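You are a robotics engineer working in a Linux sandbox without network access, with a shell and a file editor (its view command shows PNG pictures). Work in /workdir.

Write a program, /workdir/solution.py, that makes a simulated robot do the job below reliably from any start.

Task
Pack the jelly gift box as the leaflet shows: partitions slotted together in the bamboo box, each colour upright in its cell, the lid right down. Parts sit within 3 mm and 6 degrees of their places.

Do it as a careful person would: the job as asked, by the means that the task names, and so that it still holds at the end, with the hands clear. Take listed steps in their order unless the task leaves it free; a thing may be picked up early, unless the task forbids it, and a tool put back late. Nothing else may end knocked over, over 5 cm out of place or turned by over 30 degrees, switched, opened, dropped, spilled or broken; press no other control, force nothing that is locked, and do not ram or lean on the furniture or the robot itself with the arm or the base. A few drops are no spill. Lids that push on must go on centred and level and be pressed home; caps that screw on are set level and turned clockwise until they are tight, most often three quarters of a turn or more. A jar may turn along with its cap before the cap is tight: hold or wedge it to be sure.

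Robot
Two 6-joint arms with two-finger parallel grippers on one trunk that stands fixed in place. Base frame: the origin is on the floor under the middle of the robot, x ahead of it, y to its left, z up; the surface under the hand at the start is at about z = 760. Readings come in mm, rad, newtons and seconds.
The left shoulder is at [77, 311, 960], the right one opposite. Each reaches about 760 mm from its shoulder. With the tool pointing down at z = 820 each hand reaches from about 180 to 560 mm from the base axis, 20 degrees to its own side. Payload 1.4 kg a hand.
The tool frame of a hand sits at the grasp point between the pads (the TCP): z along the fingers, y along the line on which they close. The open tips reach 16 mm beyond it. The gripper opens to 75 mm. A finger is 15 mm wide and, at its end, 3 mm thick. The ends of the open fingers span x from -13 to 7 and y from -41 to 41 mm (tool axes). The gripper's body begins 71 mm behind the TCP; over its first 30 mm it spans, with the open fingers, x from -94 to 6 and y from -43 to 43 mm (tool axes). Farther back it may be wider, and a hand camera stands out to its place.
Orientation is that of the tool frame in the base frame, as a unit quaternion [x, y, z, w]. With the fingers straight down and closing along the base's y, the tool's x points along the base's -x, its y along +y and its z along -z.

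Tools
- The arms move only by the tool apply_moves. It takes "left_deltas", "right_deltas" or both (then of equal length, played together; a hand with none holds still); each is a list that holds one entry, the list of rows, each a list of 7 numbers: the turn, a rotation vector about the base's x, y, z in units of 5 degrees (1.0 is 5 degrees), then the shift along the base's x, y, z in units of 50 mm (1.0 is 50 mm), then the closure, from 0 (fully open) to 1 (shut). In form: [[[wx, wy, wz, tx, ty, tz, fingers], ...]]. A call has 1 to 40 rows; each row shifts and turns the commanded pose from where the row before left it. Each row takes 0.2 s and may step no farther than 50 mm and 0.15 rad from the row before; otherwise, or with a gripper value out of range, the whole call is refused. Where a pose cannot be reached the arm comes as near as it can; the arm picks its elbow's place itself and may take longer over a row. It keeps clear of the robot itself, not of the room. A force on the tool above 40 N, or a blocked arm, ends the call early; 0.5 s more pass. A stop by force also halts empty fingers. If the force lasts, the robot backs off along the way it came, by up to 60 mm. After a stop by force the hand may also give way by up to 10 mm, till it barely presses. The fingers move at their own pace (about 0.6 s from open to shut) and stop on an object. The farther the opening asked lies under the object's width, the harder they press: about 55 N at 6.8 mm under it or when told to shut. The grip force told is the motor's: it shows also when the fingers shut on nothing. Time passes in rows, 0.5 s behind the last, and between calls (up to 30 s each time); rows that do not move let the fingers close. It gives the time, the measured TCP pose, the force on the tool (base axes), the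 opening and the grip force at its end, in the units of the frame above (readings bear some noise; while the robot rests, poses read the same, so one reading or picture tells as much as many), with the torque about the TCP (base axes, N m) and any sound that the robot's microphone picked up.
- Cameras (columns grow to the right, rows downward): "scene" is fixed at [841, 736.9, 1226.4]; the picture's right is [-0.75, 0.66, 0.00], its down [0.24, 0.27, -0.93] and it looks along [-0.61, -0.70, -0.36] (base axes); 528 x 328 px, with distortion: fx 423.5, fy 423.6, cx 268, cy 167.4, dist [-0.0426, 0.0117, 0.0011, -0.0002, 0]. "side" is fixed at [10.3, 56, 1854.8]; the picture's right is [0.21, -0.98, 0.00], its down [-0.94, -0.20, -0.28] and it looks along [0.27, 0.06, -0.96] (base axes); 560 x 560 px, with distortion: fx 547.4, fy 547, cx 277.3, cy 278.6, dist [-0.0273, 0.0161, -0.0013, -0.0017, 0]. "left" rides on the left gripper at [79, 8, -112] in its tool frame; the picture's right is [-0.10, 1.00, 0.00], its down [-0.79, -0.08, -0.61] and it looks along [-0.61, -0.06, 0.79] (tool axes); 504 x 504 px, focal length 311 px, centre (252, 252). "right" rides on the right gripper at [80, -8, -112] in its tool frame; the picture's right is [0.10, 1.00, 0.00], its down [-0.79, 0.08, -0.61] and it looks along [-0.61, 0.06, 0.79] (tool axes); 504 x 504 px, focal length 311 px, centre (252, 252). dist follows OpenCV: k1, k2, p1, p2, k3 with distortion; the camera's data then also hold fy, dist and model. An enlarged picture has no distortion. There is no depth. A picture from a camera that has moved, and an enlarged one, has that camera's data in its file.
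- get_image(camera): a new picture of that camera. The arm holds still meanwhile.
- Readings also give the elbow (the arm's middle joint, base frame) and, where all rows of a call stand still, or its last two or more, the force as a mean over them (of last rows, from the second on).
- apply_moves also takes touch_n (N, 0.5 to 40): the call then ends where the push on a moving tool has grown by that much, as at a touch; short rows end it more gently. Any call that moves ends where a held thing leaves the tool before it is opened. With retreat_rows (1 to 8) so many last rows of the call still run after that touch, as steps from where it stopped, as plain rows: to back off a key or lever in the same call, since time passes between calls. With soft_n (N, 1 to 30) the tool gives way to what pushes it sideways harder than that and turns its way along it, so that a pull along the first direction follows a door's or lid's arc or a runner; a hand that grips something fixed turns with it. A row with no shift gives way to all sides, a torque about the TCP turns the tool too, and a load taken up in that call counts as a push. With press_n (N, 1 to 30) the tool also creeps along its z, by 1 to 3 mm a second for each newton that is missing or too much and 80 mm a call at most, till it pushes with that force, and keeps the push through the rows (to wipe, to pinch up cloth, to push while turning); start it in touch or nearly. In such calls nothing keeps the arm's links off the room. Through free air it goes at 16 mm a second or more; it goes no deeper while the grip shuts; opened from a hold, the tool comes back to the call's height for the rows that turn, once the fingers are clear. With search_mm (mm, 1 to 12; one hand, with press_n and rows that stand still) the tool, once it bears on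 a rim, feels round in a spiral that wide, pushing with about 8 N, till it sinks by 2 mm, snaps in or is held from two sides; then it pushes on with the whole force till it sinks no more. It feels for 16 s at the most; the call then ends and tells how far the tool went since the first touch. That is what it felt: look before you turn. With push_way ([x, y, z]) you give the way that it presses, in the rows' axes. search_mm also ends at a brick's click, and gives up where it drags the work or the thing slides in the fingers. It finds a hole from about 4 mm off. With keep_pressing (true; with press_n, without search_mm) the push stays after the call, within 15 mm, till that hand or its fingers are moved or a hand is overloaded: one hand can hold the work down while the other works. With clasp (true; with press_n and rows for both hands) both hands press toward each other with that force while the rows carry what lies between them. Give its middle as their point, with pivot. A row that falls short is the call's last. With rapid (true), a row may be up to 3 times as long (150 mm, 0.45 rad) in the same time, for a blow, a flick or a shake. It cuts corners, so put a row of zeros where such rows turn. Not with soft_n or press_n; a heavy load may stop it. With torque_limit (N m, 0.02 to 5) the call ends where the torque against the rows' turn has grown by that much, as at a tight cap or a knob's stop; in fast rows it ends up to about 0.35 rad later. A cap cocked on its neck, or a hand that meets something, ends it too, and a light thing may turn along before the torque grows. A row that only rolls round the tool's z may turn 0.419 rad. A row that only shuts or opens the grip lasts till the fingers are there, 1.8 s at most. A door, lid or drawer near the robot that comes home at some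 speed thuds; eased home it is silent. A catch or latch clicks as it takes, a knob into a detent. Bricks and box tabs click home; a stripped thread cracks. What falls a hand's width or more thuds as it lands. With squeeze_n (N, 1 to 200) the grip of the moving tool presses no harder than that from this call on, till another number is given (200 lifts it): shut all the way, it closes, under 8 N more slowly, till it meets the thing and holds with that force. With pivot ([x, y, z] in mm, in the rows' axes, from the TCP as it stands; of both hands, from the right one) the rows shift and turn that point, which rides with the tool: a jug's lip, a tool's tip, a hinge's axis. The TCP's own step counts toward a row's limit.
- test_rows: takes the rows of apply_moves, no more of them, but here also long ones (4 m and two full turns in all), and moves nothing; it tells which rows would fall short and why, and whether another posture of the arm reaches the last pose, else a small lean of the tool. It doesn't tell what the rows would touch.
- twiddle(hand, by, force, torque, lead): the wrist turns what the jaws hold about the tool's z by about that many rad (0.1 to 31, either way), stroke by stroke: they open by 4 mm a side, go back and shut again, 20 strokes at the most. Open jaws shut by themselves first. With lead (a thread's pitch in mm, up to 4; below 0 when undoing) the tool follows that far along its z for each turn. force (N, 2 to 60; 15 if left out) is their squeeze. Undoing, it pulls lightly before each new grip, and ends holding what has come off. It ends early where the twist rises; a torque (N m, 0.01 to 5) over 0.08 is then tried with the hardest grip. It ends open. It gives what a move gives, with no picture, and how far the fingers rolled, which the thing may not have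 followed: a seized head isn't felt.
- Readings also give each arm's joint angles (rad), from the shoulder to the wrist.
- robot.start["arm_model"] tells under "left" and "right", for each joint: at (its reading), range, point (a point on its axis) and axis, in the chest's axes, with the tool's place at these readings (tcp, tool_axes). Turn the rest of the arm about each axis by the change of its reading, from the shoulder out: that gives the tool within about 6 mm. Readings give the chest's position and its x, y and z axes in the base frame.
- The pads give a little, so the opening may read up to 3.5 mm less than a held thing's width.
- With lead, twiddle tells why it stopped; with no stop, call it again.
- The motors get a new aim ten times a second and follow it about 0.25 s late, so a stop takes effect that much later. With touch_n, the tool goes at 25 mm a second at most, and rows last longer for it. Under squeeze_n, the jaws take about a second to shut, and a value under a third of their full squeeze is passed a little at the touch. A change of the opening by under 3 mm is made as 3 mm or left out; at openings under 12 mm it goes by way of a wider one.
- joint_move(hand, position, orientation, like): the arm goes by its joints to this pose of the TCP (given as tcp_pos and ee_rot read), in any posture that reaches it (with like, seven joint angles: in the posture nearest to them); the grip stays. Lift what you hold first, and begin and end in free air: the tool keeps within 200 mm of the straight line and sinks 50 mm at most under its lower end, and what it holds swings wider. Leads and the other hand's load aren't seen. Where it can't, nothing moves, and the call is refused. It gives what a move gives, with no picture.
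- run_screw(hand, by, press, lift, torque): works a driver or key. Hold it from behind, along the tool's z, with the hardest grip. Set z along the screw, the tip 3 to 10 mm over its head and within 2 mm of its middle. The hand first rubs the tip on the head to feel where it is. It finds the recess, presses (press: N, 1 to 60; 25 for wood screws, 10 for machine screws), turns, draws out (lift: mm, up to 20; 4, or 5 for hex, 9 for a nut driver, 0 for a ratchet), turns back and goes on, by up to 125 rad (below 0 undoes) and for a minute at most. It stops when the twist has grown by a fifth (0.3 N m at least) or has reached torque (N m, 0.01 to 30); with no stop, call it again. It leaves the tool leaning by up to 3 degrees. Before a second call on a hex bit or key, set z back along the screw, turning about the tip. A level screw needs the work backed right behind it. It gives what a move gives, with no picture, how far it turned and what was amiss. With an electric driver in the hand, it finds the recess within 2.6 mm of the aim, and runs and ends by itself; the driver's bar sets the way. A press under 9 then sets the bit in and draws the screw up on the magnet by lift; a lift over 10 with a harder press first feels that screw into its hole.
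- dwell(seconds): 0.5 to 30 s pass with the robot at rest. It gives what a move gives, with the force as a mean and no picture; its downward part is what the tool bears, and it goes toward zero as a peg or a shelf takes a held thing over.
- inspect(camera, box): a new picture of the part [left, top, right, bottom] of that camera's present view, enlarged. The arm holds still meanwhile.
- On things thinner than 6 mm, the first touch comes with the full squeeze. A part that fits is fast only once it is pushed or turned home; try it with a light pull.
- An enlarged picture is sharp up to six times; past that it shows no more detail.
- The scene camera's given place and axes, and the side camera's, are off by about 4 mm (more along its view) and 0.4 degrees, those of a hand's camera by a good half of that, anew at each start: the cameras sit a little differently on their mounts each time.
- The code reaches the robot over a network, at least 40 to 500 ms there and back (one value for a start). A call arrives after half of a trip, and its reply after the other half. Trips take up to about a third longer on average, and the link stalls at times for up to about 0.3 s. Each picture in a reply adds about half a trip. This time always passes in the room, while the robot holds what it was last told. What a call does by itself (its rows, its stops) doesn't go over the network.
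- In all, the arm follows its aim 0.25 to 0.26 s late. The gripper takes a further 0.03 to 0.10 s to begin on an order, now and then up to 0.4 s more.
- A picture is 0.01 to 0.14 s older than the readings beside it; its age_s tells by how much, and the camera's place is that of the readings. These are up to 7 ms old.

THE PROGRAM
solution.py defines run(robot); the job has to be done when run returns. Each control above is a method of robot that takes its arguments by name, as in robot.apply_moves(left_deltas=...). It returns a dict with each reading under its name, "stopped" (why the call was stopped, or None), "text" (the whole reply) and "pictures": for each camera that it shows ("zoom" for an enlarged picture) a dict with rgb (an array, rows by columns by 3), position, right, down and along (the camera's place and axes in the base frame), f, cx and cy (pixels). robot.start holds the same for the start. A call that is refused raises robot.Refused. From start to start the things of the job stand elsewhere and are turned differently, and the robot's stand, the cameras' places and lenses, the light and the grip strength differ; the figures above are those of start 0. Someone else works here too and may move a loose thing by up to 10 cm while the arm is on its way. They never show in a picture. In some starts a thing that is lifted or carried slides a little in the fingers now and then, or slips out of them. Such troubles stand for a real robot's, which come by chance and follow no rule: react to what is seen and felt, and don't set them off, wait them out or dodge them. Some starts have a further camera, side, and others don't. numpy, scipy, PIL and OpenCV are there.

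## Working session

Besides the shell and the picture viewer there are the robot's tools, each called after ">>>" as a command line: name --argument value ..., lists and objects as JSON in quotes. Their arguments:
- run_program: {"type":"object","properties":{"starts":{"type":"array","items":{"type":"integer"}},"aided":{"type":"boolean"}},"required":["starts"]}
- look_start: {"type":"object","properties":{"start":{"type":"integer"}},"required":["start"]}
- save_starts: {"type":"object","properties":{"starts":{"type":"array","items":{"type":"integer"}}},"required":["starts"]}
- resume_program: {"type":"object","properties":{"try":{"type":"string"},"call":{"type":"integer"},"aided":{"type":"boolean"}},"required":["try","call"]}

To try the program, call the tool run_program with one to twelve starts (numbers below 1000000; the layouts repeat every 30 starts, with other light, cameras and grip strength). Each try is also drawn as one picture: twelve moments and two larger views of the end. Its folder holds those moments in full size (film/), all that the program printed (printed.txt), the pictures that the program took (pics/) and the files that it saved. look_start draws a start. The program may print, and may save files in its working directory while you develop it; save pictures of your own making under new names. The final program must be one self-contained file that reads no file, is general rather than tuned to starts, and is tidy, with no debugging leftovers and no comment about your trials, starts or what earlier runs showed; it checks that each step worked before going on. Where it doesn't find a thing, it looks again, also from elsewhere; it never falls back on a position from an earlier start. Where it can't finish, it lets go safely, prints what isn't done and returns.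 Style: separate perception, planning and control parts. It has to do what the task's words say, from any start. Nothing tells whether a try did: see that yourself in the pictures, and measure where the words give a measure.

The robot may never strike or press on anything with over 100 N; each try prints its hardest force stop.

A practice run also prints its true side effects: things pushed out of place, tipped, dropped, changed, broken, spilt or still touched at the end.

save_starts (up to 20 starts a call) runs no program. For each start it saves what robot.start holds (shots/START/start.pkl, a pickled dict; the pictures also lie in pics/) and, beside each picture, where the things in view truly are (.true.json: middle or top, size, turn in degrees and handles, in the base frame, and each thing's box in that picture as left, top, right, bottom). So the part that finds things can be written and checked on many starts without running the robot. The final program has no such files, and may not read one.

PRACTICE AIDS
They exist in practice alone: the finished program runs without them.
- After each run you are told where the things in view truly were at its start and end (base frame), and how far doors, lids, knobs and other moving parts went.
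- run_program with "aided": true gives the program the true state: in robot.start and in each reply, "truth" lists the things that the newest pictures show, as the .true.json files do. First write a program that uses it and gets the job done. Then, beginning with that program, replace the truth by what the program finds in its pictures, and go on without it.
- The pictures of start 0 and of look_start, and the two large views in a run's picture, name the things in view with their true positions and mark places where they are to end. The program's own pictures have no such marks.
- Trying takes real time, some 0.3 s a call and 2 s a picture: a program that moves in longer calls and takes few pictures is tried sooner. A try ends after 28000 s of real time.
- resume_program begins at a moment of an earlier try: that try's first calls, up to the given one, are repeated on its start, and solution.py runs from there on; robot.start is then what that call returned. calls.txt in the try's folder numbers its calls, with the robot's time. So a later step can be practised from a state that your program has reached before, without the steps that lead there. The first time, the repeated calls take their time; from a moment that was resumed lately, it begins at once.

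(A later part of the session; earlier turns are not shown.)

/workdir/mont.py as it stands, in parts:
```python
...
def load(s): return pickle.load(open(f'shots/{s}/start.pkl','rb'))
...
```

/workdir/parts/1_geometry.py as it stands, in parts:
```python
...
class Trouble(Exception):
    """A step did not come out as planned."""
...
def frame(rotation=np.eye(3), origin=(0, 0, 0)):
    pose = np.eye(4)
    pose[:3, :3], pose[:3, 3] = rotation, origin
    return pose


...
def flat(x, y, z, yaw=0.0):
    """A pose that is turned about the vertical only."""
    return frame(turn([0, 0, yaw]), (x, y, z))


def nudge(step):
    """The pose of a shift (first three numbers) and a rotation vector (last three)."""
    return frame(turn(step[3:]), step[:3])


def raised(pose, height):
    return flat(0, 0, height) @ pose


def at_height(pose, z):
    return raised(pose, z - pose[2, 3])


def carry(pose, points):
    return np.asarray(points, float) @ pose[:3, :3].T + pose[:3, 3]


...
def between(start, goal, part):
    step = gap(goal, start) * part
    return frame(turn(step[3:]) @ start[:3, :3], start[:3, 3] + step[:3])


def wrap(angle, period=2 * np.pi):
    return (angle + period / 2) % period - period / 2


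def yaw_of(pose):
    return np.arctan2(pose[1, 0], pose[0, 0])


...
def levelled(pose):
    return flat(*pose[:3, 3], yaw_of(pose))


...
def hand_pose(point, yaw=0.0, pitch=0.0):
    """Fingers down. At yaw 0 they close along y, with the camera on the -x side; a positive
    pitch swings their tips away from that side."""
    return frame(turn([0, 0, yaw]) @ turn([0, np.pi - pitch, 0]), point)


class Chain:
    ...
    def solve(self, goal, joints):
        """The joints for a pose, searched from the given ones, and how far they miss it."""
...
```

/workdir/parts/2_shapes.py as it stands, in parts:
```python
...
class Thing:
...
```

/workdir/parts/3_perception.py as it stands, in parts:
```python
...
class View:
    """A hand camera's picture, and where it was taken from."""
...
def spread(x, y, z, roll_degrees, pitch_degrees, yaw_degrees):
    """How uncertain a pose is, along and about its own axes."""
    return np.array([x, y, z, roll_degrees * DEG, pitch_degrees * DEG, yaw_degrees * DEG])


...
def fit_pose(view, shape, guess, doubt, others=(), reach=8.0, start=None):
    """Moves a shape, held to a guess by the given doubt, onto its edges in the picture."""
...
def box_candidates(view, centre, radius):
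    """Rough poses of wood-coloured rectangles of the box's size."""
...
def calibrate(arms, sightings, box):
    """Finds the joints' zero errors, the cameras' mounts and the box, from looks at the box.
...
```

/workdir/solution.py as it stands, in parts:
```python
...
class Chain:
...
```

```bash
cd /workdir; cat > parts/4_planning.py <<'E'


# ======================================================================================
# Planning
# ======================================================================================

def bearing(chain, point):
    """The direction from the arm's foot to a point."""
    away = point[:2] - chain.points[0, :2]
    return np.arctan2(away[1], away[0])


def posture(chain, pose):
    """The joints for a pose with the elbow up, or None if that is not well within reach."""
    swing = bearing(chain, pose[:3, 3])
    roll = wrap(swing - yaw_of(pose) + np.pi)
    joints, miss = chain.solve(pose, np.array([swing, 0.7, 1.2, 1.0, 1.57, roll]))
    free = np.minimum(joints - chain.limits[:, 0], chain.limits[:, 1] - joints)
    return joints if miss < 0.1 and free.min() > 0.09 and joints[2] > 0.4 else None


def reaches(chain, *poses):
    return all(posture(chain, pose) is not None for pose in poses)


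def line(chain, joints, goal, step):
    """Joints along the straight line to a pose, at most step mm apart."""
    start = chain.pose(joints)
    way = gap(goal, start)
    count = int(np.ceil(max(norm(way[:3]), norm(way[3:]) * 330, 0.01) / step))
    path = []
    for i in range(count):
        joints, miss = chain.solve(between(start, goal, (i + 1) / count), joints)
        if miss > 1:
            raise Trouble("a pose is out of reach")
        path.append(joints)
    return path


def swing_path(chain, joints, end):
    """Joints along an even sweep between two postures that does not dip on the way."""
    first, last = chain.pose(joints), chain.pose(end)
    way = gap(last, first)
    count = int(np.ceil(max(norm(way[:3]) / 30, norm(way[3:]) / 0.09, np.abs(end - joints).max() / 0.1, 1)))
    path = []
    for part in np.arange(1, count + 1) / count:
        mean = joints + (end - joints) * part
        path.append(chain.solve(at_height(chain.pose(mean), first[2, 3] + way[2] * part), mean)[0])
    return path


def facing(point, distance, yaw, pitch, roll=0.0):
    """The hand's pose that shows a point at a distance, clear of the fingers in the picture."""
    pose = hand_pose(point, yaw, pitch) @ nudge([0, 0, 0, roll, 0, 0])
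    return pose @ flat(0.25 * distance - 80, 0, 112 - 0.97 * distance)


def viewpoint(chain, point, distance, swing=0.0):
    """The steepest view of a point that the arm reaches, or None."""
    for pitch in (0, 10, 20, 30, 40, 50):
        pose = facing(point, distance, bearing(chain, point) + swing, pitch * DEG)
        if pose[2, 3] > TABLE + 95 and reaches(chain, pose):
            return pose
    return None


def calibration_views(chain, box, count):
    """Views of the box from postures as different as can be, in the order of the wrist's roll."""
    centre = box[:3, 3] + [0, 0, 15]
    poses = [facing(centre, distance, bearing(chain, centre) + swing * DEG, pitch * DEG, roll * DEG)
             for distance in (220, 290) for swing in (-65, -30, 0, 30, 65)
             for pitch in (0, 18, 36) for roll in (-15, 15)]
    options = [(pose, posture(chain, pose)) for pose in poses if pose[2, 3] > TABLE + 115]
    options = [option for option in options if option[1] is not None]
    scale = np.array([3, 2, 1.5, 2, 2, 1])
    chosen = options[:1]
    while len(chosen) < min(count, len(options)):
        chosen.append(max(options, key=lambda o: min(norm((o[1] - c[1]) * scale) for c in chosen)))
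    return [pose for pose, joints in sorted(chosen, key=lambda c: c[1][5])]
E
cat > parts/5_control.py <<'E'


# ======================================================================================
# Control
# ======================================================================================

TRANSIT = TABLE + 112       # the tool's height for moves across the table


def camera_pose(picture):
    axes = np.c_[picture["right"], picture["down"], picture["along"]]
    return frame(Rotation.from_matrix(axes).as_matrix(), picture["position"])


class Arm:
    """One arm with its hand and camera. Poses and joints are true ones, not the readings.

    A joint trails its command by a dead band of friction, so the command leads the wanted
    angle in the direction of travel, by an amount that is learnt on the way."""

    FRICTION = np.array([4, 15, 10, 7, 7, 8]) * 1e-3
    BACKLASH = np.array([0.12 * DEG, 0, 0, 0, 0, 0])
    RUN_UP = np.array([9, 10, 10, 12, 14, 16]) * 1e-3       # travel that gets a joint sliding evenly

    def __init__(self, robot, side):
        self.robot, self.side = robot, side
        self.chain = Chain(robot.start, side)
        self.errors = np.zeros(12)                          # the joints' zeros, the camera's mount
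        self.lead = np.array([-self.FRICTION, self.FRICTION])
        self.heading = np.zeros(6)                          # each joint's last direction, -1 to 1
        self.closure = 0.0
        self._note(robot.start)
        self.command = self.chain.pose(self.reading)
        self.design_mount = inv(self.command) @ camera_pose(robot.start["pictures"][side])
        self.aim = self.joints

    @property
    def slack(self):
        return -self.BACKLASH * self.heading

    @property
    def joints(self):
        return self.reading + self.errors[:6] + self.slack

    @property
    def pose(self):
        return self.chain.pose(self.joints)

    def correct(self, errors):
        self.aim = self.aim + errors[:6] - self.errors[:6]
        self.errors = errors

    def _note(self, reply):
        tool = frame(Rotation.from_quat(reply[self.side + "_ee_rot"]).as_matrix(), reply[self.side + "_tcp_pos"])
        self.reading = self.chain.solve(tool, np.array(reply[self.side + "_joint angles"])[Chain.JOINTS])[0]
        self.opening = reply[self.side + "_gripper_width"]
        self.force = np.array(reply[self.side + "_contact_force"])

    def _lead(self):
        return self.lead[0] + (self.lead[1] - self.lead[0]) * (self.heading + 1) / 2

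    def _play(self, rows, **options):
        for first in range(0, len(rows), 40):
            reply = self.robot.apply_moves(**{self.side + "_deltas": [rows[first:first + 40]]}, **options)
            self._note(reply)
            if reply["stopped"]:
                print("STOP", reply["stopped"], reply["text"]) #DEV
                self.aim = self.joints
                self.command = self.chain.pose(self.reading + self._lead())
                raise Trouble("the %s arm stopped: %s" % (self.side, reply["stopped"]))

    def follow(self, path):
        """Takes the joints through a path, a row for each of its points."""
        rows = []
        for joints in path:
            self.heading = np.clip(self.heading + (joints - self.aim) / 7e-4, -1, 1)
            self.aim = joints
            command = self.chain.pose(joints - self.errors[:6] - self.slack + self._lead())
            step = gap(command, self.command)
            parts = int(max(norm(step[:3]) / 48, norm(step[3:]) / 0.145)) + 1
            rows += [np.r_[step[3:] / (5 * DEG * parts), step[:3] / (50 * parts), self.closure].tolist()] * parts
            self.command = command
        self._play(rows)

    def learn(self, gain):
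        """Corrects the leads by what the last move, which met nothing, fell short."""
        shortfall = gain * np.clip(self.aim - self.joints, -0.02, 0.02)
        self.lead[0] += np.where(self.heading < -0.9, shortfall, 0)
        self.lead[1] += np.where(self.heading > 0.9, shortfall, 0)

    def slide(self, goal, step=5.0):
        """Moves the hand along a straight line."""
        self.follow(line(self.chain, self.aim, goal, step))

    def lift(self, height, step=5.0):
        self.slide(raised(self.chain.pose(self.aim), height), step)

    def travel(self, goal, height=TRANSIT):
        """Goes up to a safe height, across, and down to the goal."""
        here = self.chain.pose(self.aim)
        above = at_height(goal, max(height, goal[2, 3]))
        end = posture(self.chain, above)
        if end is None:
            raise Trouble("a pose is out of reach")
        path = line(self.chain, self.aim, at_height(here, max(height, here[2, 3])), 15)
        path += swing_path(self.chain, path[-1], end)
        self.follow(path + line(self.chain, end, goal, 15))

    def stroke(self, goal, rise=16.0):
        """Comes down to the goal from above. Every joint runs up to its angle the same way each
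        time, so that a stroke's shortfall repeats and can be taken out of the next one."""
        path = line(self.chain, self.aim, raised(goal, rise), 8)
        down = np.array([path[-1]] + line(self.chain, path[-1], goal, rise / 4.99))
        travel = down[-1] - down[0]
        way = np.where(travel < -2e-3, -1, 1)
        extra = way * np.maximum(self.RUN_UP - way * travel, 0)
        fade = np.linspace(1, 0, len(down))[:, None]
        self.follow(path[:-1] + [down[0] - extra] + list(down - extra * fade))
        self.learn(0.85)

    def miss(self, goal, points=((0, 0, 0),)):
        """How far the given points of the hand are from where the goal puts them."""
        return norm(carry(self.pose, points) - carry(goal, points), axis=1).max()

    def settle(self, goal, within, points=((0, 0, 0),), tries=5):
        for _ in range(tries):
            self.stroke(goal)
            LOG.append(("stroke", round(self.miss(goal, points), 1), ((self.aim - self.joints) * 1e3).round(1))) #DEV
            if self.miss(goal, points) < within:
                break

    def grip(self, opening, squeeze=None):
        self.closure = 1 - opening / 75
        self._play([[0.0] * 6 + [self.closure]] * 2, **({"squeeze_n": squeeze} if squeeze else {}))

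    def look(self):
        reply = self.robot.get_image(camera=self.side)
        self._note(reply)
        picture = reply["pictures"][self.side]
        self.reading = self.chain.solve(camera_pose(picture) @ inv(self.design_mount), self.reading)[0]
        view = View(picture, self.pose @ self.design_mount @ nudge(self.errors[6:]), self.side, self.opening)
        keep(view, self, reply) #DEV
        return view
E
cat > devhooks.py <<'E'

import pickle, sys
np.set_printoptions(precision=1, suppress=True, linewidth=200)
LOG = []
SHOTS = []
def keep(view, arm, reply):
    view.n = len(SHOTS)
    SHOTS.append(1)
    pic = reply["pictures"][arm.side]
    pickle.dump(dict(pic=pic, pose=view.pose, side=arm.side, opening=arm.opening, tool=arm.pose, truth=reply.get("truth"),
                     time=reply["time_s"], errors=arm.errors, fits=[]), open("shot%03d.pkl" % view.n, "wb"))
def show(T): return np.r_[T[:3,3],np.degrees(gap(T,levelled(T))[3:5]),np.degrees(yaw_of(T))]
E
cat > build.py <<'E'
import glob,sys,re
# build.py [final | job file]
final='final' in sys.argv
parts=sorted(glob.glob('parts/[0-9]*.py'))
extra=[a for a in sys.argv[1:] if a.endswith('.py')]
src=''.join(open(p).read() for p in parts)
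if final: src=''.join(l for l in src.splitlines(True) if '#DEV' not in l)
else: src+=open('devhooks.py').read()+''.join(open(p).read() for p in extra)
compile(src,'solution.py','exec'); open('solution.py','w').write(src); print(len(src.splitlines()),'lines')
E
cat > parts/6_job.py <<'E'


# ======================================================================================
# The job
# ======================================================================================

ANYWHERE = spread(20, 20, 20, 5, 5, 5)


class Job:
    def __init__(self, robot):
        self.left, self.right = Arm(robot, "left"), Arm(robot, "right")
        self.box = Thing("box", BOX, None)

    def park(self, arm):
        side = 1 if arm is self.left else -1
        arm.travel(hand_pose((270, 400 * side, TABLE + 190), -0.2 * side, 10 * DEG))

    def spot_box(self, view, near, doubt=ANYWHERE, others=()):
        for guess in box_candidates(view, near, 200):
            fit = fit_pose(view, BOX, guess, doubt, others, reach=40)
            print("  box", view.n, show(fit.pose), "%.2f %d" % (fit.support, fit.count)) #DEV
            if fit.support > 0.75 and fit.count > 60:
                return fit.pose
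        return None

    def find_box(self):
        for point in ((460, -40), (520, 40), (400, -120), (400, 60), (540, -140), (300, 0)):
            self.right.travel(viewpoint(self.right.chain, np.r_[point, TABLE], 350))
            pose = self.spot_box(self.right.look(), point)
            if pose is not None:
                self.box.pose = at_height(levelled(pose), TABLE)
                return
        raise Trouble("the box was not found")

    def sight_box(self, arm):
        sightings = []
        for pose in calibration_views(arm.chain, self.box.pose, 6):
            arm.travel(pose)
            view = arm.look()
            seen = self.spot_box(view, self.box.pose[:2, 3])
            if seen is not None:
                if abs(wrap(yaw_of(seen) - yaw_of(self.box.pose))) > np.pi / 2:
                    seen = seen @ flat(0, 0, 0, np.pi)
                sightings.append((arm, arm.reading, arm.slack, inv(view.pose) @ seen))
        return sightings
E
cat > g1.py <<'E'
def run(robot):
    j=Job(robot); L,R=j.left,j.right
    T={}
    for t in robot.start['truth']: T.setdefault(t['name'],[]).append(t)
    j.park(L); j.find_box(); S=j.sight_box(R); j.park(R); S+=j.sight_box(L); j.park(L)
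    B,of,rms=calibrate([L,R],S,j.box.pose); print(show(B),rms,T['bamboo box'][0]['centre'])
    for a in (L,R): a.correct(of[a]); print(a.errors[:6]/DEG,a.errors[6:9])
    def shot(a,pose,tag,zoom=None):
        if pose is None or not reaches(a.chain,pose): print('unreach',tag); return
        a.travel(pose); v=a.look(); print(tag,v.n)
    c=lambda n:np.array(T[n][0]['centre'],float)
    p=c('long partition'); shot(R,viewpoint(R.chain,p+[-50,0,0],280),'strips')
    R.grip(20)
    for dx in (0,-34,-102):
        g=hand_pose(p+[dx,-26,43],np.pi/2); R.travel(raised(g,16)); LOG.clear(); R.settle(g,.3,[(0,0,0),(-100,0,0)],5); print(*LOG,sep='\n'); print('strip',R.look().n)
    shot(R,facing(p+[-20,0,0],190,0,.2),'stripside'); shot(R,facing(p+[-20,0,0],190,-.6,.3),'stripside')
    R.grip(75); p=c('clear lid')
    shot(R,viewpoint(R.chain,p,280),'lid')
    for yaw,pi in ((0,0),(0,.4),(.8,.2),(1.57,0),(-.8,.2),(-1.4,0)): shot(R,facing(p+[0,0,12],180,yaw,pi),'lid')
    j.park(R); p=c('blue jelly cup')
    shot(L,viewpoint(L.chain,p,260),'cups'); L.grip(55)
    for t in T['jelly cup'][:3]:
        g=hand_pose(np.array(t['centre'])+[0,0,50],bearing(L.chain,np.array(t['centre'])),.25); L.travel(raised(g,16)); LOG.clear(); L.settle(g,.3,tries=5); print(*LOG,sep='\n'); print('cup',L.look().n)
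    j.park(L)
    r=robot.joint_move(hand='left',position=[300,380,950],orientation=robot.start['left_ee_rot']); print(r['text'])
    r=robot.apply_moves(left_deltas=[[[0,0,0,0,0,0,L.closure]]]); print(r['left_tcp_pos'])
    for k in range(4):
        r=robot.apply_moves(left_deltas=[[[0,0,0,.2*(-1)**k,.2*(-1)**k,.2*(-1)**k,L.closure]]*3]); print(r['left_tcp_pos'])
E
python build.py g1.py
```

```text
801 lines
```

>>> run_program --starts '[9]' --aided true

```text
start 9: the program crashed; ended at 7 s after 3 calls; force stops 0; side effects: none; picture: runs/010_start9/film.png
truly, at the start (base frame, mm): bamboo box middle [451.0, -48.0, 773.0], turned -90.0 degrees; jelly cup middle [329.0, 269.0, 783.0], turned -93.0 degrees; jelly cup middle [320.0, 175.0, 783.0], turned 102.0 degrees; jelly cup middle [326.0, 118.0, 783.0], turned 166.0 degrees; jelly cup middle [395.0, 266.0, 783.0], turned 27.0 degrees; jelly cup middle [389.0, 132.0, 783.0], turned 107.0 degrees; jelly cup middle [462.0, 262.0, 783.0], turned 147.0 degrees; jelly cup middle [459.0, 195.0, 783.0], turned -173.0 degrees; jelly cup middle [455.0, 128.0, 783.0], turned -133.0 degrees; long partition middle [378.0, -320.0, 777.0], turned -90.0 degrees; short partition middle [276.0, -320.0, 777.0], turned -90.0 degrees; short partition middle [310.0, -320.0, 777.0], turned -90.0 degrees; short partition middle [344.0, -320.0, 777.0], turned -90.0 degrees; clear lid middle [483.0, -320.0, 799.0], turned -90.0 degrees; blue jelly cup middle [392.0, 199.0, 783.0], turned 67.0 degrees; jelly tray middle [392.0, 199.0, 766.0], turned -93.0 degrees
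truly, at the end (base frame, mm): bamboo box middle [451.0, -48.0, 773.0], turned -90.0 degrees; jelly cup middle [329.0, 269.0, 783.0], turned -93.0 degrees; jelly cup middle [320.0, 175.0, 783.0], turned 102.0 degrees; jelly cup middle [326.0, 118.0, 783.0], turned 166.0 degrees; jelly cup middle [395.0, 266.0, 783.0], turned 27.0 degrees; jelly cup middle [389.0, 132.0, 783.0], turned 107.0 degrees; jelly cup middle [462.0, 262.0, 783.0], turned 147.0 degrees; jelly cup middle [459.0, 195.0, 783.0], turned -173.0 degrees; jelly cup middle [455.0, 128.0, 783.0], turned -133.0 degrees; long partition middle [378.0, -320.0, 777.0], turned -90.0 degrees; short partition middle [276.0, -320.0, 777.0], turned -90.0 degrees; short partition middle [310.0, -320.0, 777.0], turned -90.0 degrees; short partition middle [344.0, -320.0, 777.0], turned -90.0 degrees; clear lid middle [483.0, -320.0, 799.0], turned -90.0 degrees; jelly box leaflet middle [675.0, -50.0, 893.0], turned -90.0 degrees; blue jelly cup middle [392.0, 199.0, 783.0], turned 67.0 degrees
Traceback (most recent call last):
  File "solution.py", line 778, in run
    j.park(L); j.find_box(); S=j.sight_box(R); j.park(R); S+=j.sight_box(L); j.park(L)
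               ~~~~~~~~~~^^
  File "solution.py", line 745, in find_box
    pose = self.spot_box(self.right.look(), point)
                         ~~~~~~~~~~~~~~~^^
  File "solution.py", line 710, in look
    self._note(reply)
    ~~~~~~~~~~^^^^^^^
  File "solution.py", line 626, in _note
    tool = frame(Rotation.from_quat(reply[self.side + "_ee_rot"]).as_matrix(), reply[self.side + "_tcp_pos"])
                                    ~~~~~^^^^^^^^^^^^^^^^^^^^^^^
KeyError: 'right_ee_rot'
```

```bash
cd /workdir; python - <<'E'
s=open('parts/5_control.py').read()
s=s.replace('''        reply = self.robot.get_image(camera=self.side)
        self._note(reply)
''','''        reply = self.robot.get_image(camera=self.side)
''')
open('parts/5_control.py','w').write(s)
s=open('devhooks.py').read().replace('time=reply["time_s"]','time=reply.get("time_s")')
open('devhooks.py','w').write(s)
E
python build.py g1.py; wc -l parts/*
```

```text
800 lines
  135 parts/1_geometry.py
  131 parts/2_shapes.py
  227 parts/3_perception.py
   79 parts/4_planning.py
  142 parts/5_control.py
   46 parts/6_job.py
  760 total
```

>>> run_program --starts '[9]' --aided true

```text
start 9: the program ran to its end; ended at 214 s after 104 calls; force stops 0; side effects: none; picture: runs/011_start9/film.png
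truly, at the start (base frame, mm): bamboo box middle [451.0, -48.0, 773.0], turned -90.0 degrees; jelly cup middle [329.0, 269.0, 783.0], turned -93.0 degrees; jelly cup middle [320.0, 175.0, 783.0], turned 102.0 degrees; jelly cup middle [326.0, 118.0, 783.0], turned 166.0 degrees; jelly cup middle [395.0, 266.0, 783.0], turned 27.0 degrees; jelly cup middle [389.0, 132.0, 783.0], turned 107.0 degrees; jelly cup middle [462.0, 262.0, 783.0], turned 147.0 degrees; jelly cup middle [459.0, 195.0, 783.0], turned -173.0 degrees; jelly cup middle [455.0, 128.0, 783.0], turned -133.0 degrees; long partition middle [378.0, -320.0, 777.0], turned -90.0 degrees; short partition middle [276.0, -320.0, 777.0], turned -90.0 degrees; short partition middle [310.0, -320.0, 777.0], turned -90.0 degrees; short partition middle [344.0, -320.0, 777.0], turned -90.0 degrees; clear lid middle [483.0, -320.0, 799.0], turned -90.0 degrees; blue jelly cup middle [392.0, 199.0, 783.0], turned 67.0 degrees; jelly tray middle [392.0, 199.0, 766.0], turned -93.0 degrees
truly, at the end (base frame, mm): bamboo box middle [451.0, -48.0, 773.0], turned -90.0 degrees; jelly cup middle [329.0, 269.0, 783.0], turned -93.0 degrees; jelly cup middle [320.0, 175.0, 783.0], turned 102.0 degrees; jelly cup middle [326.0, 118.0, 783.0], turned 166.0 degrees; jelly cup middle [395.0, 266.0, 783.0], turned 27.0 degrees; jelly cup middle [389.0, 132.0, 783.0], turned 107.0 degrees; jelly cup middle [462.0, 262.0, 783.0], turned 147.0 degrees; jelly cup middle [459.0, 195.0, 783.0], turned -173.0 degrees; jelly cup middle [455.0, 128.0, 783.0], turned -133.0 degrees; long partition middle [378.0, -320.0, 777.0], turned -90.0 degrees; short partition middle [276.0, -320.0, 777.0], turned -90.0 degrees; short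 partition middle [310.0, -320.0, 777.0], turned -90.0 degrees; short partition middle [344.0, -320.0, 777.0], turned -90.0 degrees; clear lid middle [483.0, -320.0, 799.0], turned -90.0 degrees; partition board middle [405.0, -320.0, 767.0], turned -90.0 degrees; blue jelly cup middle [392.0, 199.0, 783.0], turned 67.0 degrees
.9,  0.8]))
('stroke', np.float64(1.5), array([ 3.8,  2.7,  0.6, -6.9,  4. ,  3.2]))
strip 15
('stroke', np.float64(0.6), array([ 1.8, -4.4,  5. , -4.2,  1.2,  5.4]))
('stroke', np.float64(0.8), array([ 0.5,  3. , -1.4, -0.6, -2.9, -0.1]))
('stroke', np.float64(2.0), array([-5.7, -5.9, -2.9,  8.7, -4.4, -7.8]))
('stroke', np.float64(1.2), array([ 3.9,  4.6, -5.9,  3.3,  1.5,  3.2]))
('stroke', np.float64(1.1), array([ 1.3, -5.2,  3.7,  0.8,  1.3,  0.6]))
strip 16
stripside 17
stripside 18
lid 19
lid 20
lid 21
lid 22
lid 23
lid 24
lid 25
cups 26
('stroke', np.float64(3.4), array([ 0.9, -4.5, -6. ,  2.5, -0.7,  0.4]))
('stroke', np.float64(1.0), array([ 4.2, -0.5,  5.4, -8.2,  5.5,  0.9]))
('stroke', np.float64(0.9), array([-4.2,  1.1,  2.5, -5.5, -4.3, -2.1]))
('stroke', np.float64(1.2), array([-2.1,  4.2, -4.9,  3.2,  1.4, -4.7]))
('stroke', np.float64(1.2), array([ 0.1,  3.6, -5.4,  2. , -1.8, -2.1]))
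cup 27
('stroke', np.float64(1.7), array([ 4.9, -2.9,  3.3,  2.5,  5.5,  5.3]))
('stroke', np.float64(1.5), array([-2.5, -0.2, -0.6, -3.4,  1.2, -0. ]))
('stroke', np.float64(2.1), array([-5. , -6.5,  3.1,  4.8, -2.7, -1.4]))
('stroke', np.float64(1.2), array([ 0.5, -0.1,  3.4, -2.1, -1.8, -0.5]))
('stroke', np.float64(0.3), array([ 1.9,  0.1,  1.2, -2.9,  3.4,  0.2]))
cup 28
('stroke', np.float64(1.0), array([-0.5, -0.5, -4.2,  6.6, -3.5, -4.7]))
('stroke', np.float64(1.5), array([-1.1,  5.3, -1. , -3.7, -0.6, -1.8]))
('stroke', np.float64(0.6), array([ 3.9, -0.3,  0.9, -0.5,  5.5,  4.8]))
('stroke', np.float64(1.3), array([-1.5, -0.7,  3.2, -1.3,  1.2, -2.5]))
('stroke', np.float64(1.3), array([ 2.4, -2.5,  5.4, -4.6, -0.8,  2.2]))
cup 29
time_s: 208.4
left_tcp_pos: [297.9, 380.0, 949.7]
left_ee_rot: [0.005, 1.0, -0.01, 0.002]
left_contact_force: [-5.3, -0.8, -2.8]
left_moment: [-0.05, -0.1, -0.08]
left_gripper_width: 54.9
left_finger_force: 0.1
left_joint angles: [-0.286, 0.089, 0.0, 1.852, 1.203, 1.552, -0.297]
left_elbow: [101.9, 312.1, 1223.1]
right_tcp_pos: [272.0, -401.8, 952.2]
right_ee_rot: [-0.12, 0.987, 0.018, 0.102]
right_contact_force: [2.8, -0.5, 0.3]
right_moment: [-0.04, 0.0, -0.06]
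right_gripper_width: 75.0
right_finger_force: 0.1
right_joint angles: [-0.431, -0.15, 0.0, 2.058, 1.079, 1.433, -0.661]
right_elbow: [41.9, -292.0, 1221.1]
chest position: [-0.1, 0.0, 960.0]
chest axes: [[1.0, 0.0, 0.0], [0.0, 1.0, 0.0], [0.0, 0.0, 1.0]]
[298.2, 379.9, 949.7]
[330.0, 407.4, 980.6]
[300.2, 380.0, 949.7]
[329.1, 406.2, 980.3]
[299.6, 381.0, 949.9]
```

```bash
cd /workdir; head -40 runs/011_start9/printed.txt | sed 's/np.float64//; s/array//'; tail -1 runs/011_start9/calls.txt
```

```text
  box 0 [450.2 -39.  762.1   1.6   0.1 -87.7] 1.00 208
  box 1 [454.8 -39.1 768.7   1.8  -1.9 -87.8] 0.99 192
  box 2 [450.9 -37.6 761.    1.3   1.  -87.7] 1.00 226
  box 3 [454.6 -41.5 762.6   2.7  -0.7 -88.1] 1.00 160
  box 4 [451.8 -40.4 765.4   0.5  -1.  -87.6] 0.93 176
  box 5 [447.7 -44.3 760.3   1.    1.5 -88.1] 0.99 189
  box 6 [448.2 -43.6 762.9   0.9   0.1 -87.6] 0.98 168
  box 7 [453.9 -54.1 760.6  -0.2  -0.8 -90. ] 0.98 203
  box 8 [455.4 -57.8 767.2  -1.4  -0.9 -89.5] 0.95 199
  box 9 [452.7 -58.4 763.4  -1.3  -1.1 -89.5] 1.00 156
  box 10 [458.2 -53.4 760.6  -0.8  -1.4 -89.6] 1.00 211
  box 11 [457.1 -54.9 764.5  -1.1  -1.6 -89.4] 1.00 187
  box 12 [455.4 -57.1 769.   -1.9  -1.8 -89.5] 0.88 235
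[447.6 -44.8 760.1   0.    0.  -90.2] 0.7702554673403729 [451.0, -48.0, 773.0]
[-0.8 -0.1  0.6  1.1 -0.7 -1.3] [-0.9  0.  -3. ]
[0.9 0.  0.4 0.4 2.1 3. ] [0.7 0.6 0.8]
strips 13
('stroke', (3.1), ([ 0.7, -2.8, -5.5,  0.8, -0.4,  1.6]))
('stroke', (1.3), ([ 2. , -3.4,  1.1,  3.2, -0.1,  1.3]))
('stroke', (1.1), ([-2.2,  1.4, -0.3,  1.3,  1.4, -0.1]))
('stroke', (1.0), ([-0.1, -1.4,  3.4, -8. , -1.8, -2.1]))
('stroke', (0.5), ([ 0.5,  1.5, -2.6,  2. , -0.1,  2.6]))
strip 14
('stroke', (1.1), ([ 0.4, -4.6,  3.2,  0.8,  1.3,  2.5]))
('stroke', (1.2), ([ 4.9, -1.2, -1.8,  2.2,  4.2,  4.2]))
('stroke', (0.4), ([-1.4,  0.6, -1.1,  1.6, -3. , -6.4]))
('stroke', (0.6), ([-2.7,  1.8, -0.6, -0.1, -2.9,  0.8]))
('stroke', (1.5), ([ 3.8,  2.7,  0.6, -6.9,  4. ,  3.2]))
strip 15
('stroke', (0.6), ([ 1.8, -4.4,  5. , -4.2,  1.2,  5.4]))
('stroke', (0.8), ([ 0.5,  3. , -1.4, -0.6, -2.9, -0.1]))
('stroke', (2.0), ([-5.7, -5.9, -2.9,  8.7, -4.4, -7.8]))
('stroke', (1.2), ([ 3.9,  4.6, -5.9,  3.3,  1.5,  3.2]))
('stroke', (1.1), ([ 1.3, -5.2,  3.7,  0.8,  1.3,  0.6]))
strip 16
stripside 17
stripside 18
lid 19
lid 20
lid 21
104 213.9 s apply_moves
```

```bash
cd /workdir; cat > g2.py <<'E'
def run(robot):
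    j=Job(robot); R=j.right; rng=np.random.default_rng(1)
    R.travel(hand_pose((420,-100,880),0,.1)); q0=R.aim.copy(); way=np.array([1,1,1,-1,1,1.])
    for A in (10,18,30,50):
        for n,wait in ((1,0),(1,2),(2,0),(4,0)):
            E=[]
            for k in range(9):
                q=q0+rng.uniform(-.01,.01,6); top=q-way*A*1e-3
                R.follow([top]*(2+wait)+[top+(q-top)*(i+1)/n for i in range(n)])
                E.append((q-R.joints)*way*1e3)
            E=np.array(E); print(A,n,wait,'mean',E.mean(0),'sd',E.std(0))
    for i in range(3):
        R.grip(75); print((q-R.joints)*way*1e3)
E
python build.py g2.py
```

```text
785 lines
```

>>> run_program --starts '[9]'

```text
start 9: the program ran to its end; ended at 232 s after 148 calls; force stops 0; side effects: none; picture: runs/012_start9/film.png
truly, at the start (base frame, mm): bamboo box middle [451.0, -48.0, 773.0], turned -90.0 degrees; jelly cup middle [329.0, 269.0, 783.0], turned -93.0 degrees; jelly cup middle [320.0, 175.0, 783.0], turned 102.0 degrees; jelly cup middle [326.0, 118.0, 783.0], turned 166.0 degrees; jelly cup middle [395.0, 266.0, 783.0], turned 27.0 degrees; jelly cup middle [389.0, 132.0, 783.0], turned 107.0 degrees; jelly cup middle [462.0, 262.0, 783.0], turned 147.0 degrees; jelly cup middle [459.0, 195.0, 783.0], turned -173.0 degrees; jelly cup middle [455.0, 128.0, 783.0], turned -133.0 degrees; long partition middle [378.0, -320.0, 777.0], turned -90.0 degrees; short partition middle [276.0, -320.0, 777.0], turned -90.0 degrees; short partition middle [310.0, -320.0, 777.0], turned -90.0 degrees; short partition middle [344.0, -320.0, 777.0], turned -90.0 degrees; clear lid middle [483.0, -320.0, 799.0], turned -90.0 degrees; blue jelly cup middle [392.0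, 199.0, 783.0], turned 67.0 degrees; jelly tray middle [392.0, 199.0, 766.0], turned -93.0 degrees
truly, at the end (base frame, mm): bamboo box middle [451.0, -48.0, 773.0], turned -90.0 degrees; jelly cup middle [329.0, 269.0, 783.0], turned -93.0 degrees; jelly cup middle [320.0, 175.0, 783.0], turned 102.0 degrees; jelly cup middle [326.0, 118.0, 783.0], turned 166.0 degrees; jelly cup middle [395.0, 266.0, 783.0], turned 27.0 degrees; jelly cup middle [389.0, 132.0, 783.0], turned 107.0 degrees; jelly cup middle [462.0, 262.0, 783.0], turned 147.0 degrees; jelly cup middle [459.0, 195.0, 783.0], turned -173.0 degrees; jelly cup middle [455.0, 128.0, 783.0], turned -133.0 degrees; long partition middle [378.0, -320.0, 777.0], turned -90.0 degrees; short partition middle [276.0, -320.0, 777.0], turned -90.0 degrees; short partition middle [310.0, -320.0, 777.0], turned -90.0 degrees; short partition middle [344.0, -320.0, 777.0], turned -90.0 degrees; clear lid middle [483.0, -320.0, 799.0], turned -90.0 degrees; jelly box leaflet middle [675.0, -50.0, 893.0], turned -90.0 degrees; partition board middle [405.0, -320.0, 767.0], turned -90.0 degrees
10 1 0 mean [ 3.6  0.2 -1.  -4.2 -0.5  1.1] sd [1.4 3.4 6.3 3.9 2.  2.2]
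10 1 2 mean [ 4.   0.2 -1.2 -3.9  1.4 -0.4] sd [1.7 3.2 2.5 4.2 1.4 1.9]
10 2 0 mean [ 2.6 -1.3 -5.2 -7.3  0.2  1. ] sd [1.2 3.3 5.7 2.9 1.3 2.7]
10 4 0 mean [ 1.1 -4.  -5.8 -4.3  2.2  1.3] sd [1.4 4.5 3.7 4.7 1.8 2.9]
18 1 0 mean [ 4.   0.4  5.5  0.5 -0.   1.1] sd [2.8 3.1 5.9 3.8 2.2 2.6]
18 1 2 mean [ 0.8  1.1 -2.3 -4.3  1.  -1. ] sd [2.9 3.7 7.4 4.7 1.6 3.1]
18 2 0 mean [-1.2 -2.5 -1.2 -5.   1.5 -0.9] sd [2.2 4.3 7.7 4.9 2.1 2.3]
18 4 0 mean [ 0.2 -3.3  1.6  0.1  4.4  0.4] sd [1.  2.3 2.3 1.5 1.7 2.3]
30 1 0 mean [ 0.1  1.5  8.4  3.3  1.7 -0.4] sd [1.4 6.7 6.3 3.6 2.3 2.4]
30 1 2 mean [-0.  -0.4  6.5  0.2  2.7 -2. ] sd [1.3 4.3 7.8 5.  2.1 2.7]
30 2 0 mean [-1.  -0.7  2.7 -1.3  3.2  0.4] sd [1.5 4.  6.1 4.  1.7 1.7]
30 4 0 mean [-1.1 -2.2 -1.3 -2.8  4.4  0.4] sd [1.4 2.3 3.1 4.  2.4 2.3]
50 1 0 mean [-1.7 -2.4 -2.4 -3.7  5.  -0.7] sd [2.  2.4 6.  4.2 2.8 2.7]
50 1 2 mean [-2.   0.3 -2.4 -3.5  2.6  2.1] sd [2.5 3.7 5.3 3.3 2.2 2.3]
50 2 0 mean [-1.4 -3.3  2.5  0.2  4.3  1.4] sd [1.6 3.8 7.3 5.  2.2 2.1]
50 4 0 mean [ 0.3 -3.5 -1.7 -3.   6.2  0.5] sd [0.9 2.9 3.  2.  2.2 1.8]
[  1.    1.5  -9.7 -10.2   8.4   0.5]
[  0.9   1.8 -10.6 -10.8   8.4   0.4]
[ 1.1  0.3 -8.6 -8.6  9.3  0.5]
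```

```bash
cd /workdir; python - <<'E'
import pickle,numpy as np
np.set_printoptions(precision=0,suppress=True,linewidth=250)
L=pickle.load(open('runs/009_start4/log.pkl','rb'))
q0=L[-1][1]
for j in range(6):
    D=[l for l in L if l[0]=='j%d'%j]
    print(j,'cmd',' '.join('%3d'%round((l[1][j]-q0[j])*1e3) for l in D)); print('  act',' '.join('%3d'%round((l[2][j]-q0[j])*1e3) for l in D))
    if j==2:
        for k in (1,3): print('  j%d '%k,' '.join('%3d'%round((l[2][k]-q0[k])*1e3) for l in D))
for l in L:
    if l[0].startswith('stroke'): print(l[0],((l[2]-q0)*1e3).round(1).tolist())
E
```

```text
0 cmd   1   2   3   4   5   6   7   8   9  10  11  12  13  14  15  16  17  18  17  16  15  14  13  12  11  10   9   8   7   6   5   4   3   2   1   0  -1  -2  -3  -4  -5  -6  -7  -8  -9 -10  -9  -8  -7  -6  -5  -4  -3  -2  -1   0
  act  -1  -1   0   1   1   1   3   3   4   5   6   6   8  10  10  12  14  15  15  15  15  14  14  14  12  12  11  11  10   9   9   8   7   7   6   5   4   1   1  -1  -2  -2  -2  -3  -3  -3  -3  -3  -3  -3  -3  -3  -3  -2  -1  -1
1 cmd   2   4   6   8  10  12  14  16  18  20  22  24  26  28  30  32  34  36  34  32  30  28  26  24  22  20  18  16  14  12  10   8   6   4   2   0  -2  -4  -6  -8 -10 -12 -14 -16 -18 -20 -18 -16 -14 -12 -10  -8  -6  -4  -2   0
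  act   1   0  -3   1   4   3   3   9   8   6   7   8   8  13  13  14  14  16  19  23  24  24  23  24  22  24  22  23  23  23  23  23  22  21  15  15  15  16  15   7   8   5   7   1   3   2   0   0   0   0  -2  -1   0   1  -1  -1
2 cmd   2   4   6   8  10  12  14  16  18  20  22  24  26  28  30  32  34  36  34  32  30  28  26  24  22  20  18  16  14  12  10   8   6   4   2   0  -2  -4  -6  -8 -10 -12 -14 -16 -18 -20 -18 -16 -14 -12 -10  -8  -6  -4  -2   0
  act   4   6   8   7  17  18  17  17  18  26  26  26  26  30  32  30  33  39  37  34  36  27  29  23  18  18  19  17   5   3   6   4   3   2  -4  -5  -5  -8  -1  -4  -4 -17 -12 -18 -19 -23 -25 -26 -20 -14 -10  -8  -5  -4   5   3
  j1   -1  -2   0   0   0   0   0   0   0   0  -1  -1  -1  -1  -1   1  -1  -2   0   1   0   0  -1   1  -1   0  -1   0  -2   0  -2   0   0   0   0   1   1   3  -2   0  -1   2  -1   0   1   3   1   2   2   0   1   0  -1   0  -1   0
  j3    0  -2   2   1  -4  -3  -3  -2  -3  -2  -4  -4  -6  -7  -3  -2  -6  -7  -4   0  -2   1  -2   2   2   2   2   4   3   6   2   5   6   6   5   6   6   9  -7  -3  -3   3  -1   4   5   7   4   6   4   1   0  -2  -3  -3  -6  -5
3 cmd   2   3   5   6   8   9  11  12  14  15  17  18  20  21  23  24  26  27  26  24  23  21  20  18  17  15  14  12  11   9   8   6   5   3   2   0  -2  -3  -5  -6  -8  -9 -11 -12 -14 -15 -14 -12 -11  -9  -8  -6  -5  -3  -2   0
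  act  -7  -5  -6   3   2   1   6   4   4   4   5  23  23  23  22  22  30  30  31  31  28  30  28  18  20  21  21  22  23   7   7   7   8   9   7   7  -2   1   1  -1  -1  -1 -12 -11  -9  -9 -12 -12 -12 -12 -12  -9 -12  -9 -12  -8
4 cmd   2   3   5   6   8   9  11  12  14  15  17  18  20  21  23  24  26  27  26  24  23  21  20  18  17  15  14  12  11   9   8   6   5   3   2   0  -2  -3  -5  -6  -8  -9 -11 -12 -14 -15 -14 -12 -11  -9  -8  -6  -5  -3  -2   0
  act  -3   2   0   0   0   2   1   1   1   7   7   7  14  14  14  21  20  21  21  21  21  20  20  20  20  20  20  14  15  15  15  10  12  10  12   4   6   4   4  -2  -2  -2  -4  -4  -6  -6  -6  -6  -6  -6  -6  -4  -4  -4  -4  -4
5 cmd   2   3   5   6   8   9  11  12  14  15  17  18  20  21  23  24  26  27  26  24  23  21  20  18  17  15  14  12  11   9   8   6   5   3   2   0  -2  -3  -5  -6  -8  -9 -11 -12 -14 -15 -14 -12 -11  -9  -8  -6  -5  -3  -2   0
  act  -1  -1  -1   1   1   2   2   2   2   9   9   9   9   9   9  16  15  17  17  17  17  17  17  17  17  17  17  13  13  12  12  13  13  13   5   5   5   5   5   5   1  -5  -5  -6  -7  -7  -7  -5  -5  -5  -5  -5  -5  -5  -5  -5
stroke4 [1.6, 1.9, -10.7, 11.6, -3.6, -4.4]
stroke4 [2.3, -0.1, -9.1, 6.5, -0.9, -3.7]
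stroke4 [0.8, -0.5, -10.1, 8.8, -3.6, -5.2]
stroke4 [0.9, -3.5, 0.3, 4.0, -2.7, -5.1]
stroke4 [2.8, -2.3, -10.2, 9.8, -0.9, -3.2]
stroke4 [0.2, -1.6, -10.2, 10.1, -3.6, -5.8]
stroke10 [-0.6, -1.9, -7.7, 7.8, -3.6, -6.6]
stroke10 [-0.3, -1.9, -6.9, 7.0, -3.6, -6.3]
stroke10 [-0.7, -1.6, -7.7, 9.4, -4.5, -4.7]
stroke10 [-1.2, -2.1, -8.9, 11.1, -4.5, -5.2]
stroke10 [-0.5, -2.4, -10.3, 9.2, -2.7, -4.5]
stroke10 [-0.3, -2.9, -9.5, 10.7, -3.6, -4.3]
```

```bash
cd /workdir; python - <<'E'
import pickle,numpy as np
L=pickle.load(open('runs/009_start4/log.pkl','rb'))
q0=L[-1][1]
for j in (1,2,3):
    D=[l for l in L if l[0]=='j%d'%j]
    print(j,'cmd',' '.join('%3d'%round((l[1][j]-q0[j])*1e3) for l in D))
    for k in (1,2,3): print('  r%d '%k,' '.join('%3d'%round((l[4][k]-q0[k])*1e3) for l in D))
    for k in (0,2): print('  %s  '%'xyz'[k],' '.join('%3d'%round((l[3][k,3]-L[0][3][k,3])*5) for l in D))
for l in L:
    if l[0].startswith('stroke'): print(l[0],((l[4]-q0)*1e3).round(0).tolist(),l[3][:3,3])
E
```

```text
1 cmd   2   4   6   8  10  12  14  16  18  20  22  24  26  28  30  32  34  36  34  32  30  28  26  24  22  20  18  16  14  12  10   8   6   4   2   0  -2  -4  -6  -8 -10 -12 -14 -16 -18 -20 -18 -16 -14 -12 -10  -8  -6  -4  -2   0
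  r1    1   1   1   1   4   6   6   9   8   8   9   9   9  13  15  16  16  18  22  23  25  25  23  23  23  23  23  23  23  23  23  23  23  22  16  16  16  16  16   9   9   8   8   1   2   1   1   1   1  -1   1   1   1   1   1   1
  r2   -1   6   6   6  -1  -1  -1  -1  -1  -1  -1   0   0   4   4   4   4   4   4   4   4   4   4   2  -1  -1  -7  -7  -7  -3  -3  -3  -3  -3   2   2   2   0  -1  -1  -1  -1  -3  -3  -3  -3  -3  -3  -3  -1  -1   7   7   7   2   2
  r3   -1  -3  -6  -4   3   3   3   3  -1  -1   1  -1  -1  -3  -4  -3  -4  -4  -1  -3  -3  -3  -3  -3   1   1   1   3   3  -3  -3  -3  -1   1  -8  -6  -4  -3  -1  -4  -3  -3   1  -3  -1   1  -1  -1  -1  -3  -3  -4  -4  -6   3   1
  x     2  -7  -4  -6  -2  -5  -6  -6  -5  -4  -5  -4  -5 -12 -11 -12 -11 -11 -17 -16 -16 -13 -13 -15 -15 -12  -8  -9  -9  -7  -8  -8  -9 -10  -6  -7  -8  -8  -8  -2  -2  -2  -3   4   3   3   5   5   4   7   2  -9  -7  -4  -7  -7
  z     1  -9  -7  -8  -8  -9  -9 -16 -15 -15 -16 -17 -18 -31 -32 -35 -35 -39 -44 -51 -51 -52 -50 -50 -44 -47 -39 -41 -41 -43 -44 -43 -42 -41 -34 -34 -34 -32 -29 -18 -18 -14 -14  -1  -1   2   2   2   1   1   1  -9  -9  -9  -4  -4
2 cmd   2   4   6   8  10  12  14  16  18  20  22  24  26  28  30  32  34  36  34  32  30  28  26  24  22  20  18  16  14  12  10   8   6   4   2   0  -2  -4  -6  -8 -10 -12 -14 -16 -18 -20 -18 -16 -14 -12 -10  -8  -6  -4  -2   0
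  r1    1   1   1   1  -1   1   1   1   1   1   1   1  -1  -1   1   1   1  -1   1   1   1   1   1   1   1   1   1   1   1   1   1   1   1   1   1   1   1   1   1   1   1   1   1   1   1   2   1   1   1   1   1   1   1   1   1   1
  r2    2   2   7   7  18  16  18  16  18  25  25  25  25  28  30  30  32  35  35  35  34  27  27  23  18  18  18  16   2   2   2   2   2   2  -5  -5  -5  -5  -5  -5  -5 -14 -14 -19 -19 -21 -24 -24 -15 -14 -10 -10  -7  -5   2   2
  r3    1  -1   1  -1  -6  -4  -4  -3  -4  -3  -4  -4  -6  -6  -3  -3  -4  -6  -4  -3  -3  -1  -1   1   1   1   1   3   3   6   4   4   6   6   4   4   4   6  -4  -3  -3  -1   1   4   4   4   3   3  -1  -1  -1  -1  -4  -3  -4  -6
  x    -7  -6 -12 -11 -18 -21 -20 -21 -20 -32 -29 -30 -27 -32 -41 -38 -37 -44 -46 -46 -45 -37 -36 -33 -27 -26 -27 -26  -9 -11  -9  -9 -11 -10  -1  -1  -1  -1   9   8   8  16  16  18  18  21  26  26  20  18  12  13   8   9  -2   1
  z    -4  -4  -9  -8 -19 -19 -19 -19 -20 -28 -27 -27 -27 -31 -32 -32 -34 -38 -38 -37 -37 -28 -28 -25 -18 -18 -19 -17  -2  -2  -3  -3  -3  -2   3   3   3   4   3   3   3  13  12  18  18  19  23  23  16  13   8   8   5   3  -7  -6
3 cmd   2   3   5   6   8   9  11  12  14  15  17  18  20  21  23  24  26  27  26  24  23  21  20  18  17  15  14  12  11   9   8   6   5   3   2   0  -2  -3  -5  -6  -8  -9 -11 -12 -14 -15 -14 -12 -11  -9  -8  -6  -5  -3  -2   0
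  r1    1   1   1   1   1   1   1   1   1   1   1   1   1   1   1   1   1   1   1   1   1   1   1   1   1   1   1   2   2   1   1   1   1   1   1   1   1   1   1   1   1   1   1   1   1   1   1   1   1   1   1   1   1   1   1   1
  r2    4   4   4   0   0   0   6   6   6   6   6  -7  -7  -5  -5  -5  -5  -5  -5  -5  -5  -5  -5  -1  -1  -1  -1  -5  -5  -3  -3  -3  -3  -3  -3  -3   0   0   0   0   0  -1   0   0   0   0   0   0   0   0   0   0   0   4   4   4
  r3   -6  -6  -6   3   3   3   4   4   4   4   4  20  22  20  22  20  29  29  29  29  29  29  29  18  20  20  20  20  20  10   8   8   8  10  10  10  -3  -3  -3  -1  -1  -1 -10 -10 -10 -10 -10 -10 -10 -10 -10 -10 -10 -10 -10  -8
  x     1  -1  -1  -6  -7  -7 -12 -14 -13 -13 -12 -17 -16 -16 -17 -17 -24 -26 -24 -24 -24 -24 -24 -18 -21 -20 -20 -19 -18  -6  -7  -7  -5  -8  -7  -7   2   0   1  -2  -1  -1   8   8   8   8   8   8   8   8   8   8   8   2   2   1
  z    -6  -7  -7   0  -1  -1  -8  -6  -6  -6  -6   9   8   8   7   7   8   9   9   9   9   9   9   3   4   4   4   5   6   1   2   2   2   1   2   2  -3  -2  -2  -4  -4  -4  -4  -4  -4  -4  -4  -4  -4  -4  -4  -4  -4  -9  -9  -8
stroke4 [3.0, 1.0, -8.0, 8.0, -3.0, -5.0] [420.1 -99.  851.4]
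stroke4 [1.0, 1.0, -10.0, 6.0, -3.0, -5.0] [421.  -98.7 851.6]
stroke4 [1.0, -1.0, -10.0, 6.0, -3.0, -5.0] [420.9 -99.  852.1]
stroke4 [1.0, -1.0, -3.0, 6.0, -3.0, -5.0] [419.5 -99.8 850.9]
stroke4 [3.0, -1.0, -10.0, 8.0, -3.0, -5.0] [420.7 -98.6 852.8]
stroke4 [1.0, -1.0, -10.0, 10.0, -1.0, -5.0] [420.9 -99.3 852.6]
stroke10 [1.0, -1.0, -8.0, 8.0, -1.0, -5.0] [420.9 -99.7 852.1]
stroke10 [1.0, -1.0, -7.0, 6.0, -1.0, -5.0] [420.8 -99.6 851.9]
stroke10 [-1.0, -1.0, -7.0, 8.0, -3.0, -5.0] [420.5 -99.7 852.1]
stroke10 [-1.0, -1.0, -10.0, 11.0, -3.0, -4.0] [420.6 -99.9 852.6]
stroke10 [-1.0, -1.0, -10.0, 8.0, -3.0, -4.0] [421.4 -99.5 852.9]
stroke10 [-1.0, -3.0, -10.0, 11.0, -3.0, -4.0] [420.8 -99.5 853. ]
```

```bash
cd /workdir; cat > g2.py <<'E'
def run(robot):
    j=Job(robot); R=j.right; rng=np.random.default_rng(1)
    np.set_printoptions(precision=2)
    for G in (hand_pose((420,-100,880),0,.1),hand_pose((470,-20,850),1.5,.25)):
      R.travel(raised(G,20))
      for n,step,nf,ru in ((5,4,5,1),(5,4,2,1),(4,6,1,1),(8,3,3,1),(6,2,2,1),(5,4,2,0)):
            E=[];C=[]
            for k in range(9):
                goal=flat(*rng.uniform(-2,2,3))@G@flat(0,0,0,rng.uniform(-.01,.01))
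                path=line(R.chain,R.aim,raised(goal,n*step),8)
                down=np.array([path[-1]]+line(R.chain,path[-1],goal,step*1.01))
                way=np.array([1,0,0,0,1,1]); extra=way*R.RUN_UP*ru
                fade=np.clip(1-np.arange(len(down))/nf,0,1)[:,None]
                R.follow(path[:-1]+[down[0]-extra]+list(down-extra*fade))
                E.append((R.aim-R.joints)*1e3); C.append(gap(R.pose,goal)*[1,1,1,100,100,100])
            E=np.array(E);C=np.array(C); print(n,step,nf,ru,'mean',E.mean(0).round(0),'sd',E.std(0).round(1),'cart',C.std(0).round(2))
      print(((down[-1]-down[0])*1e3).round())
E
python build.py g2.py
```

```text
789 lines
```

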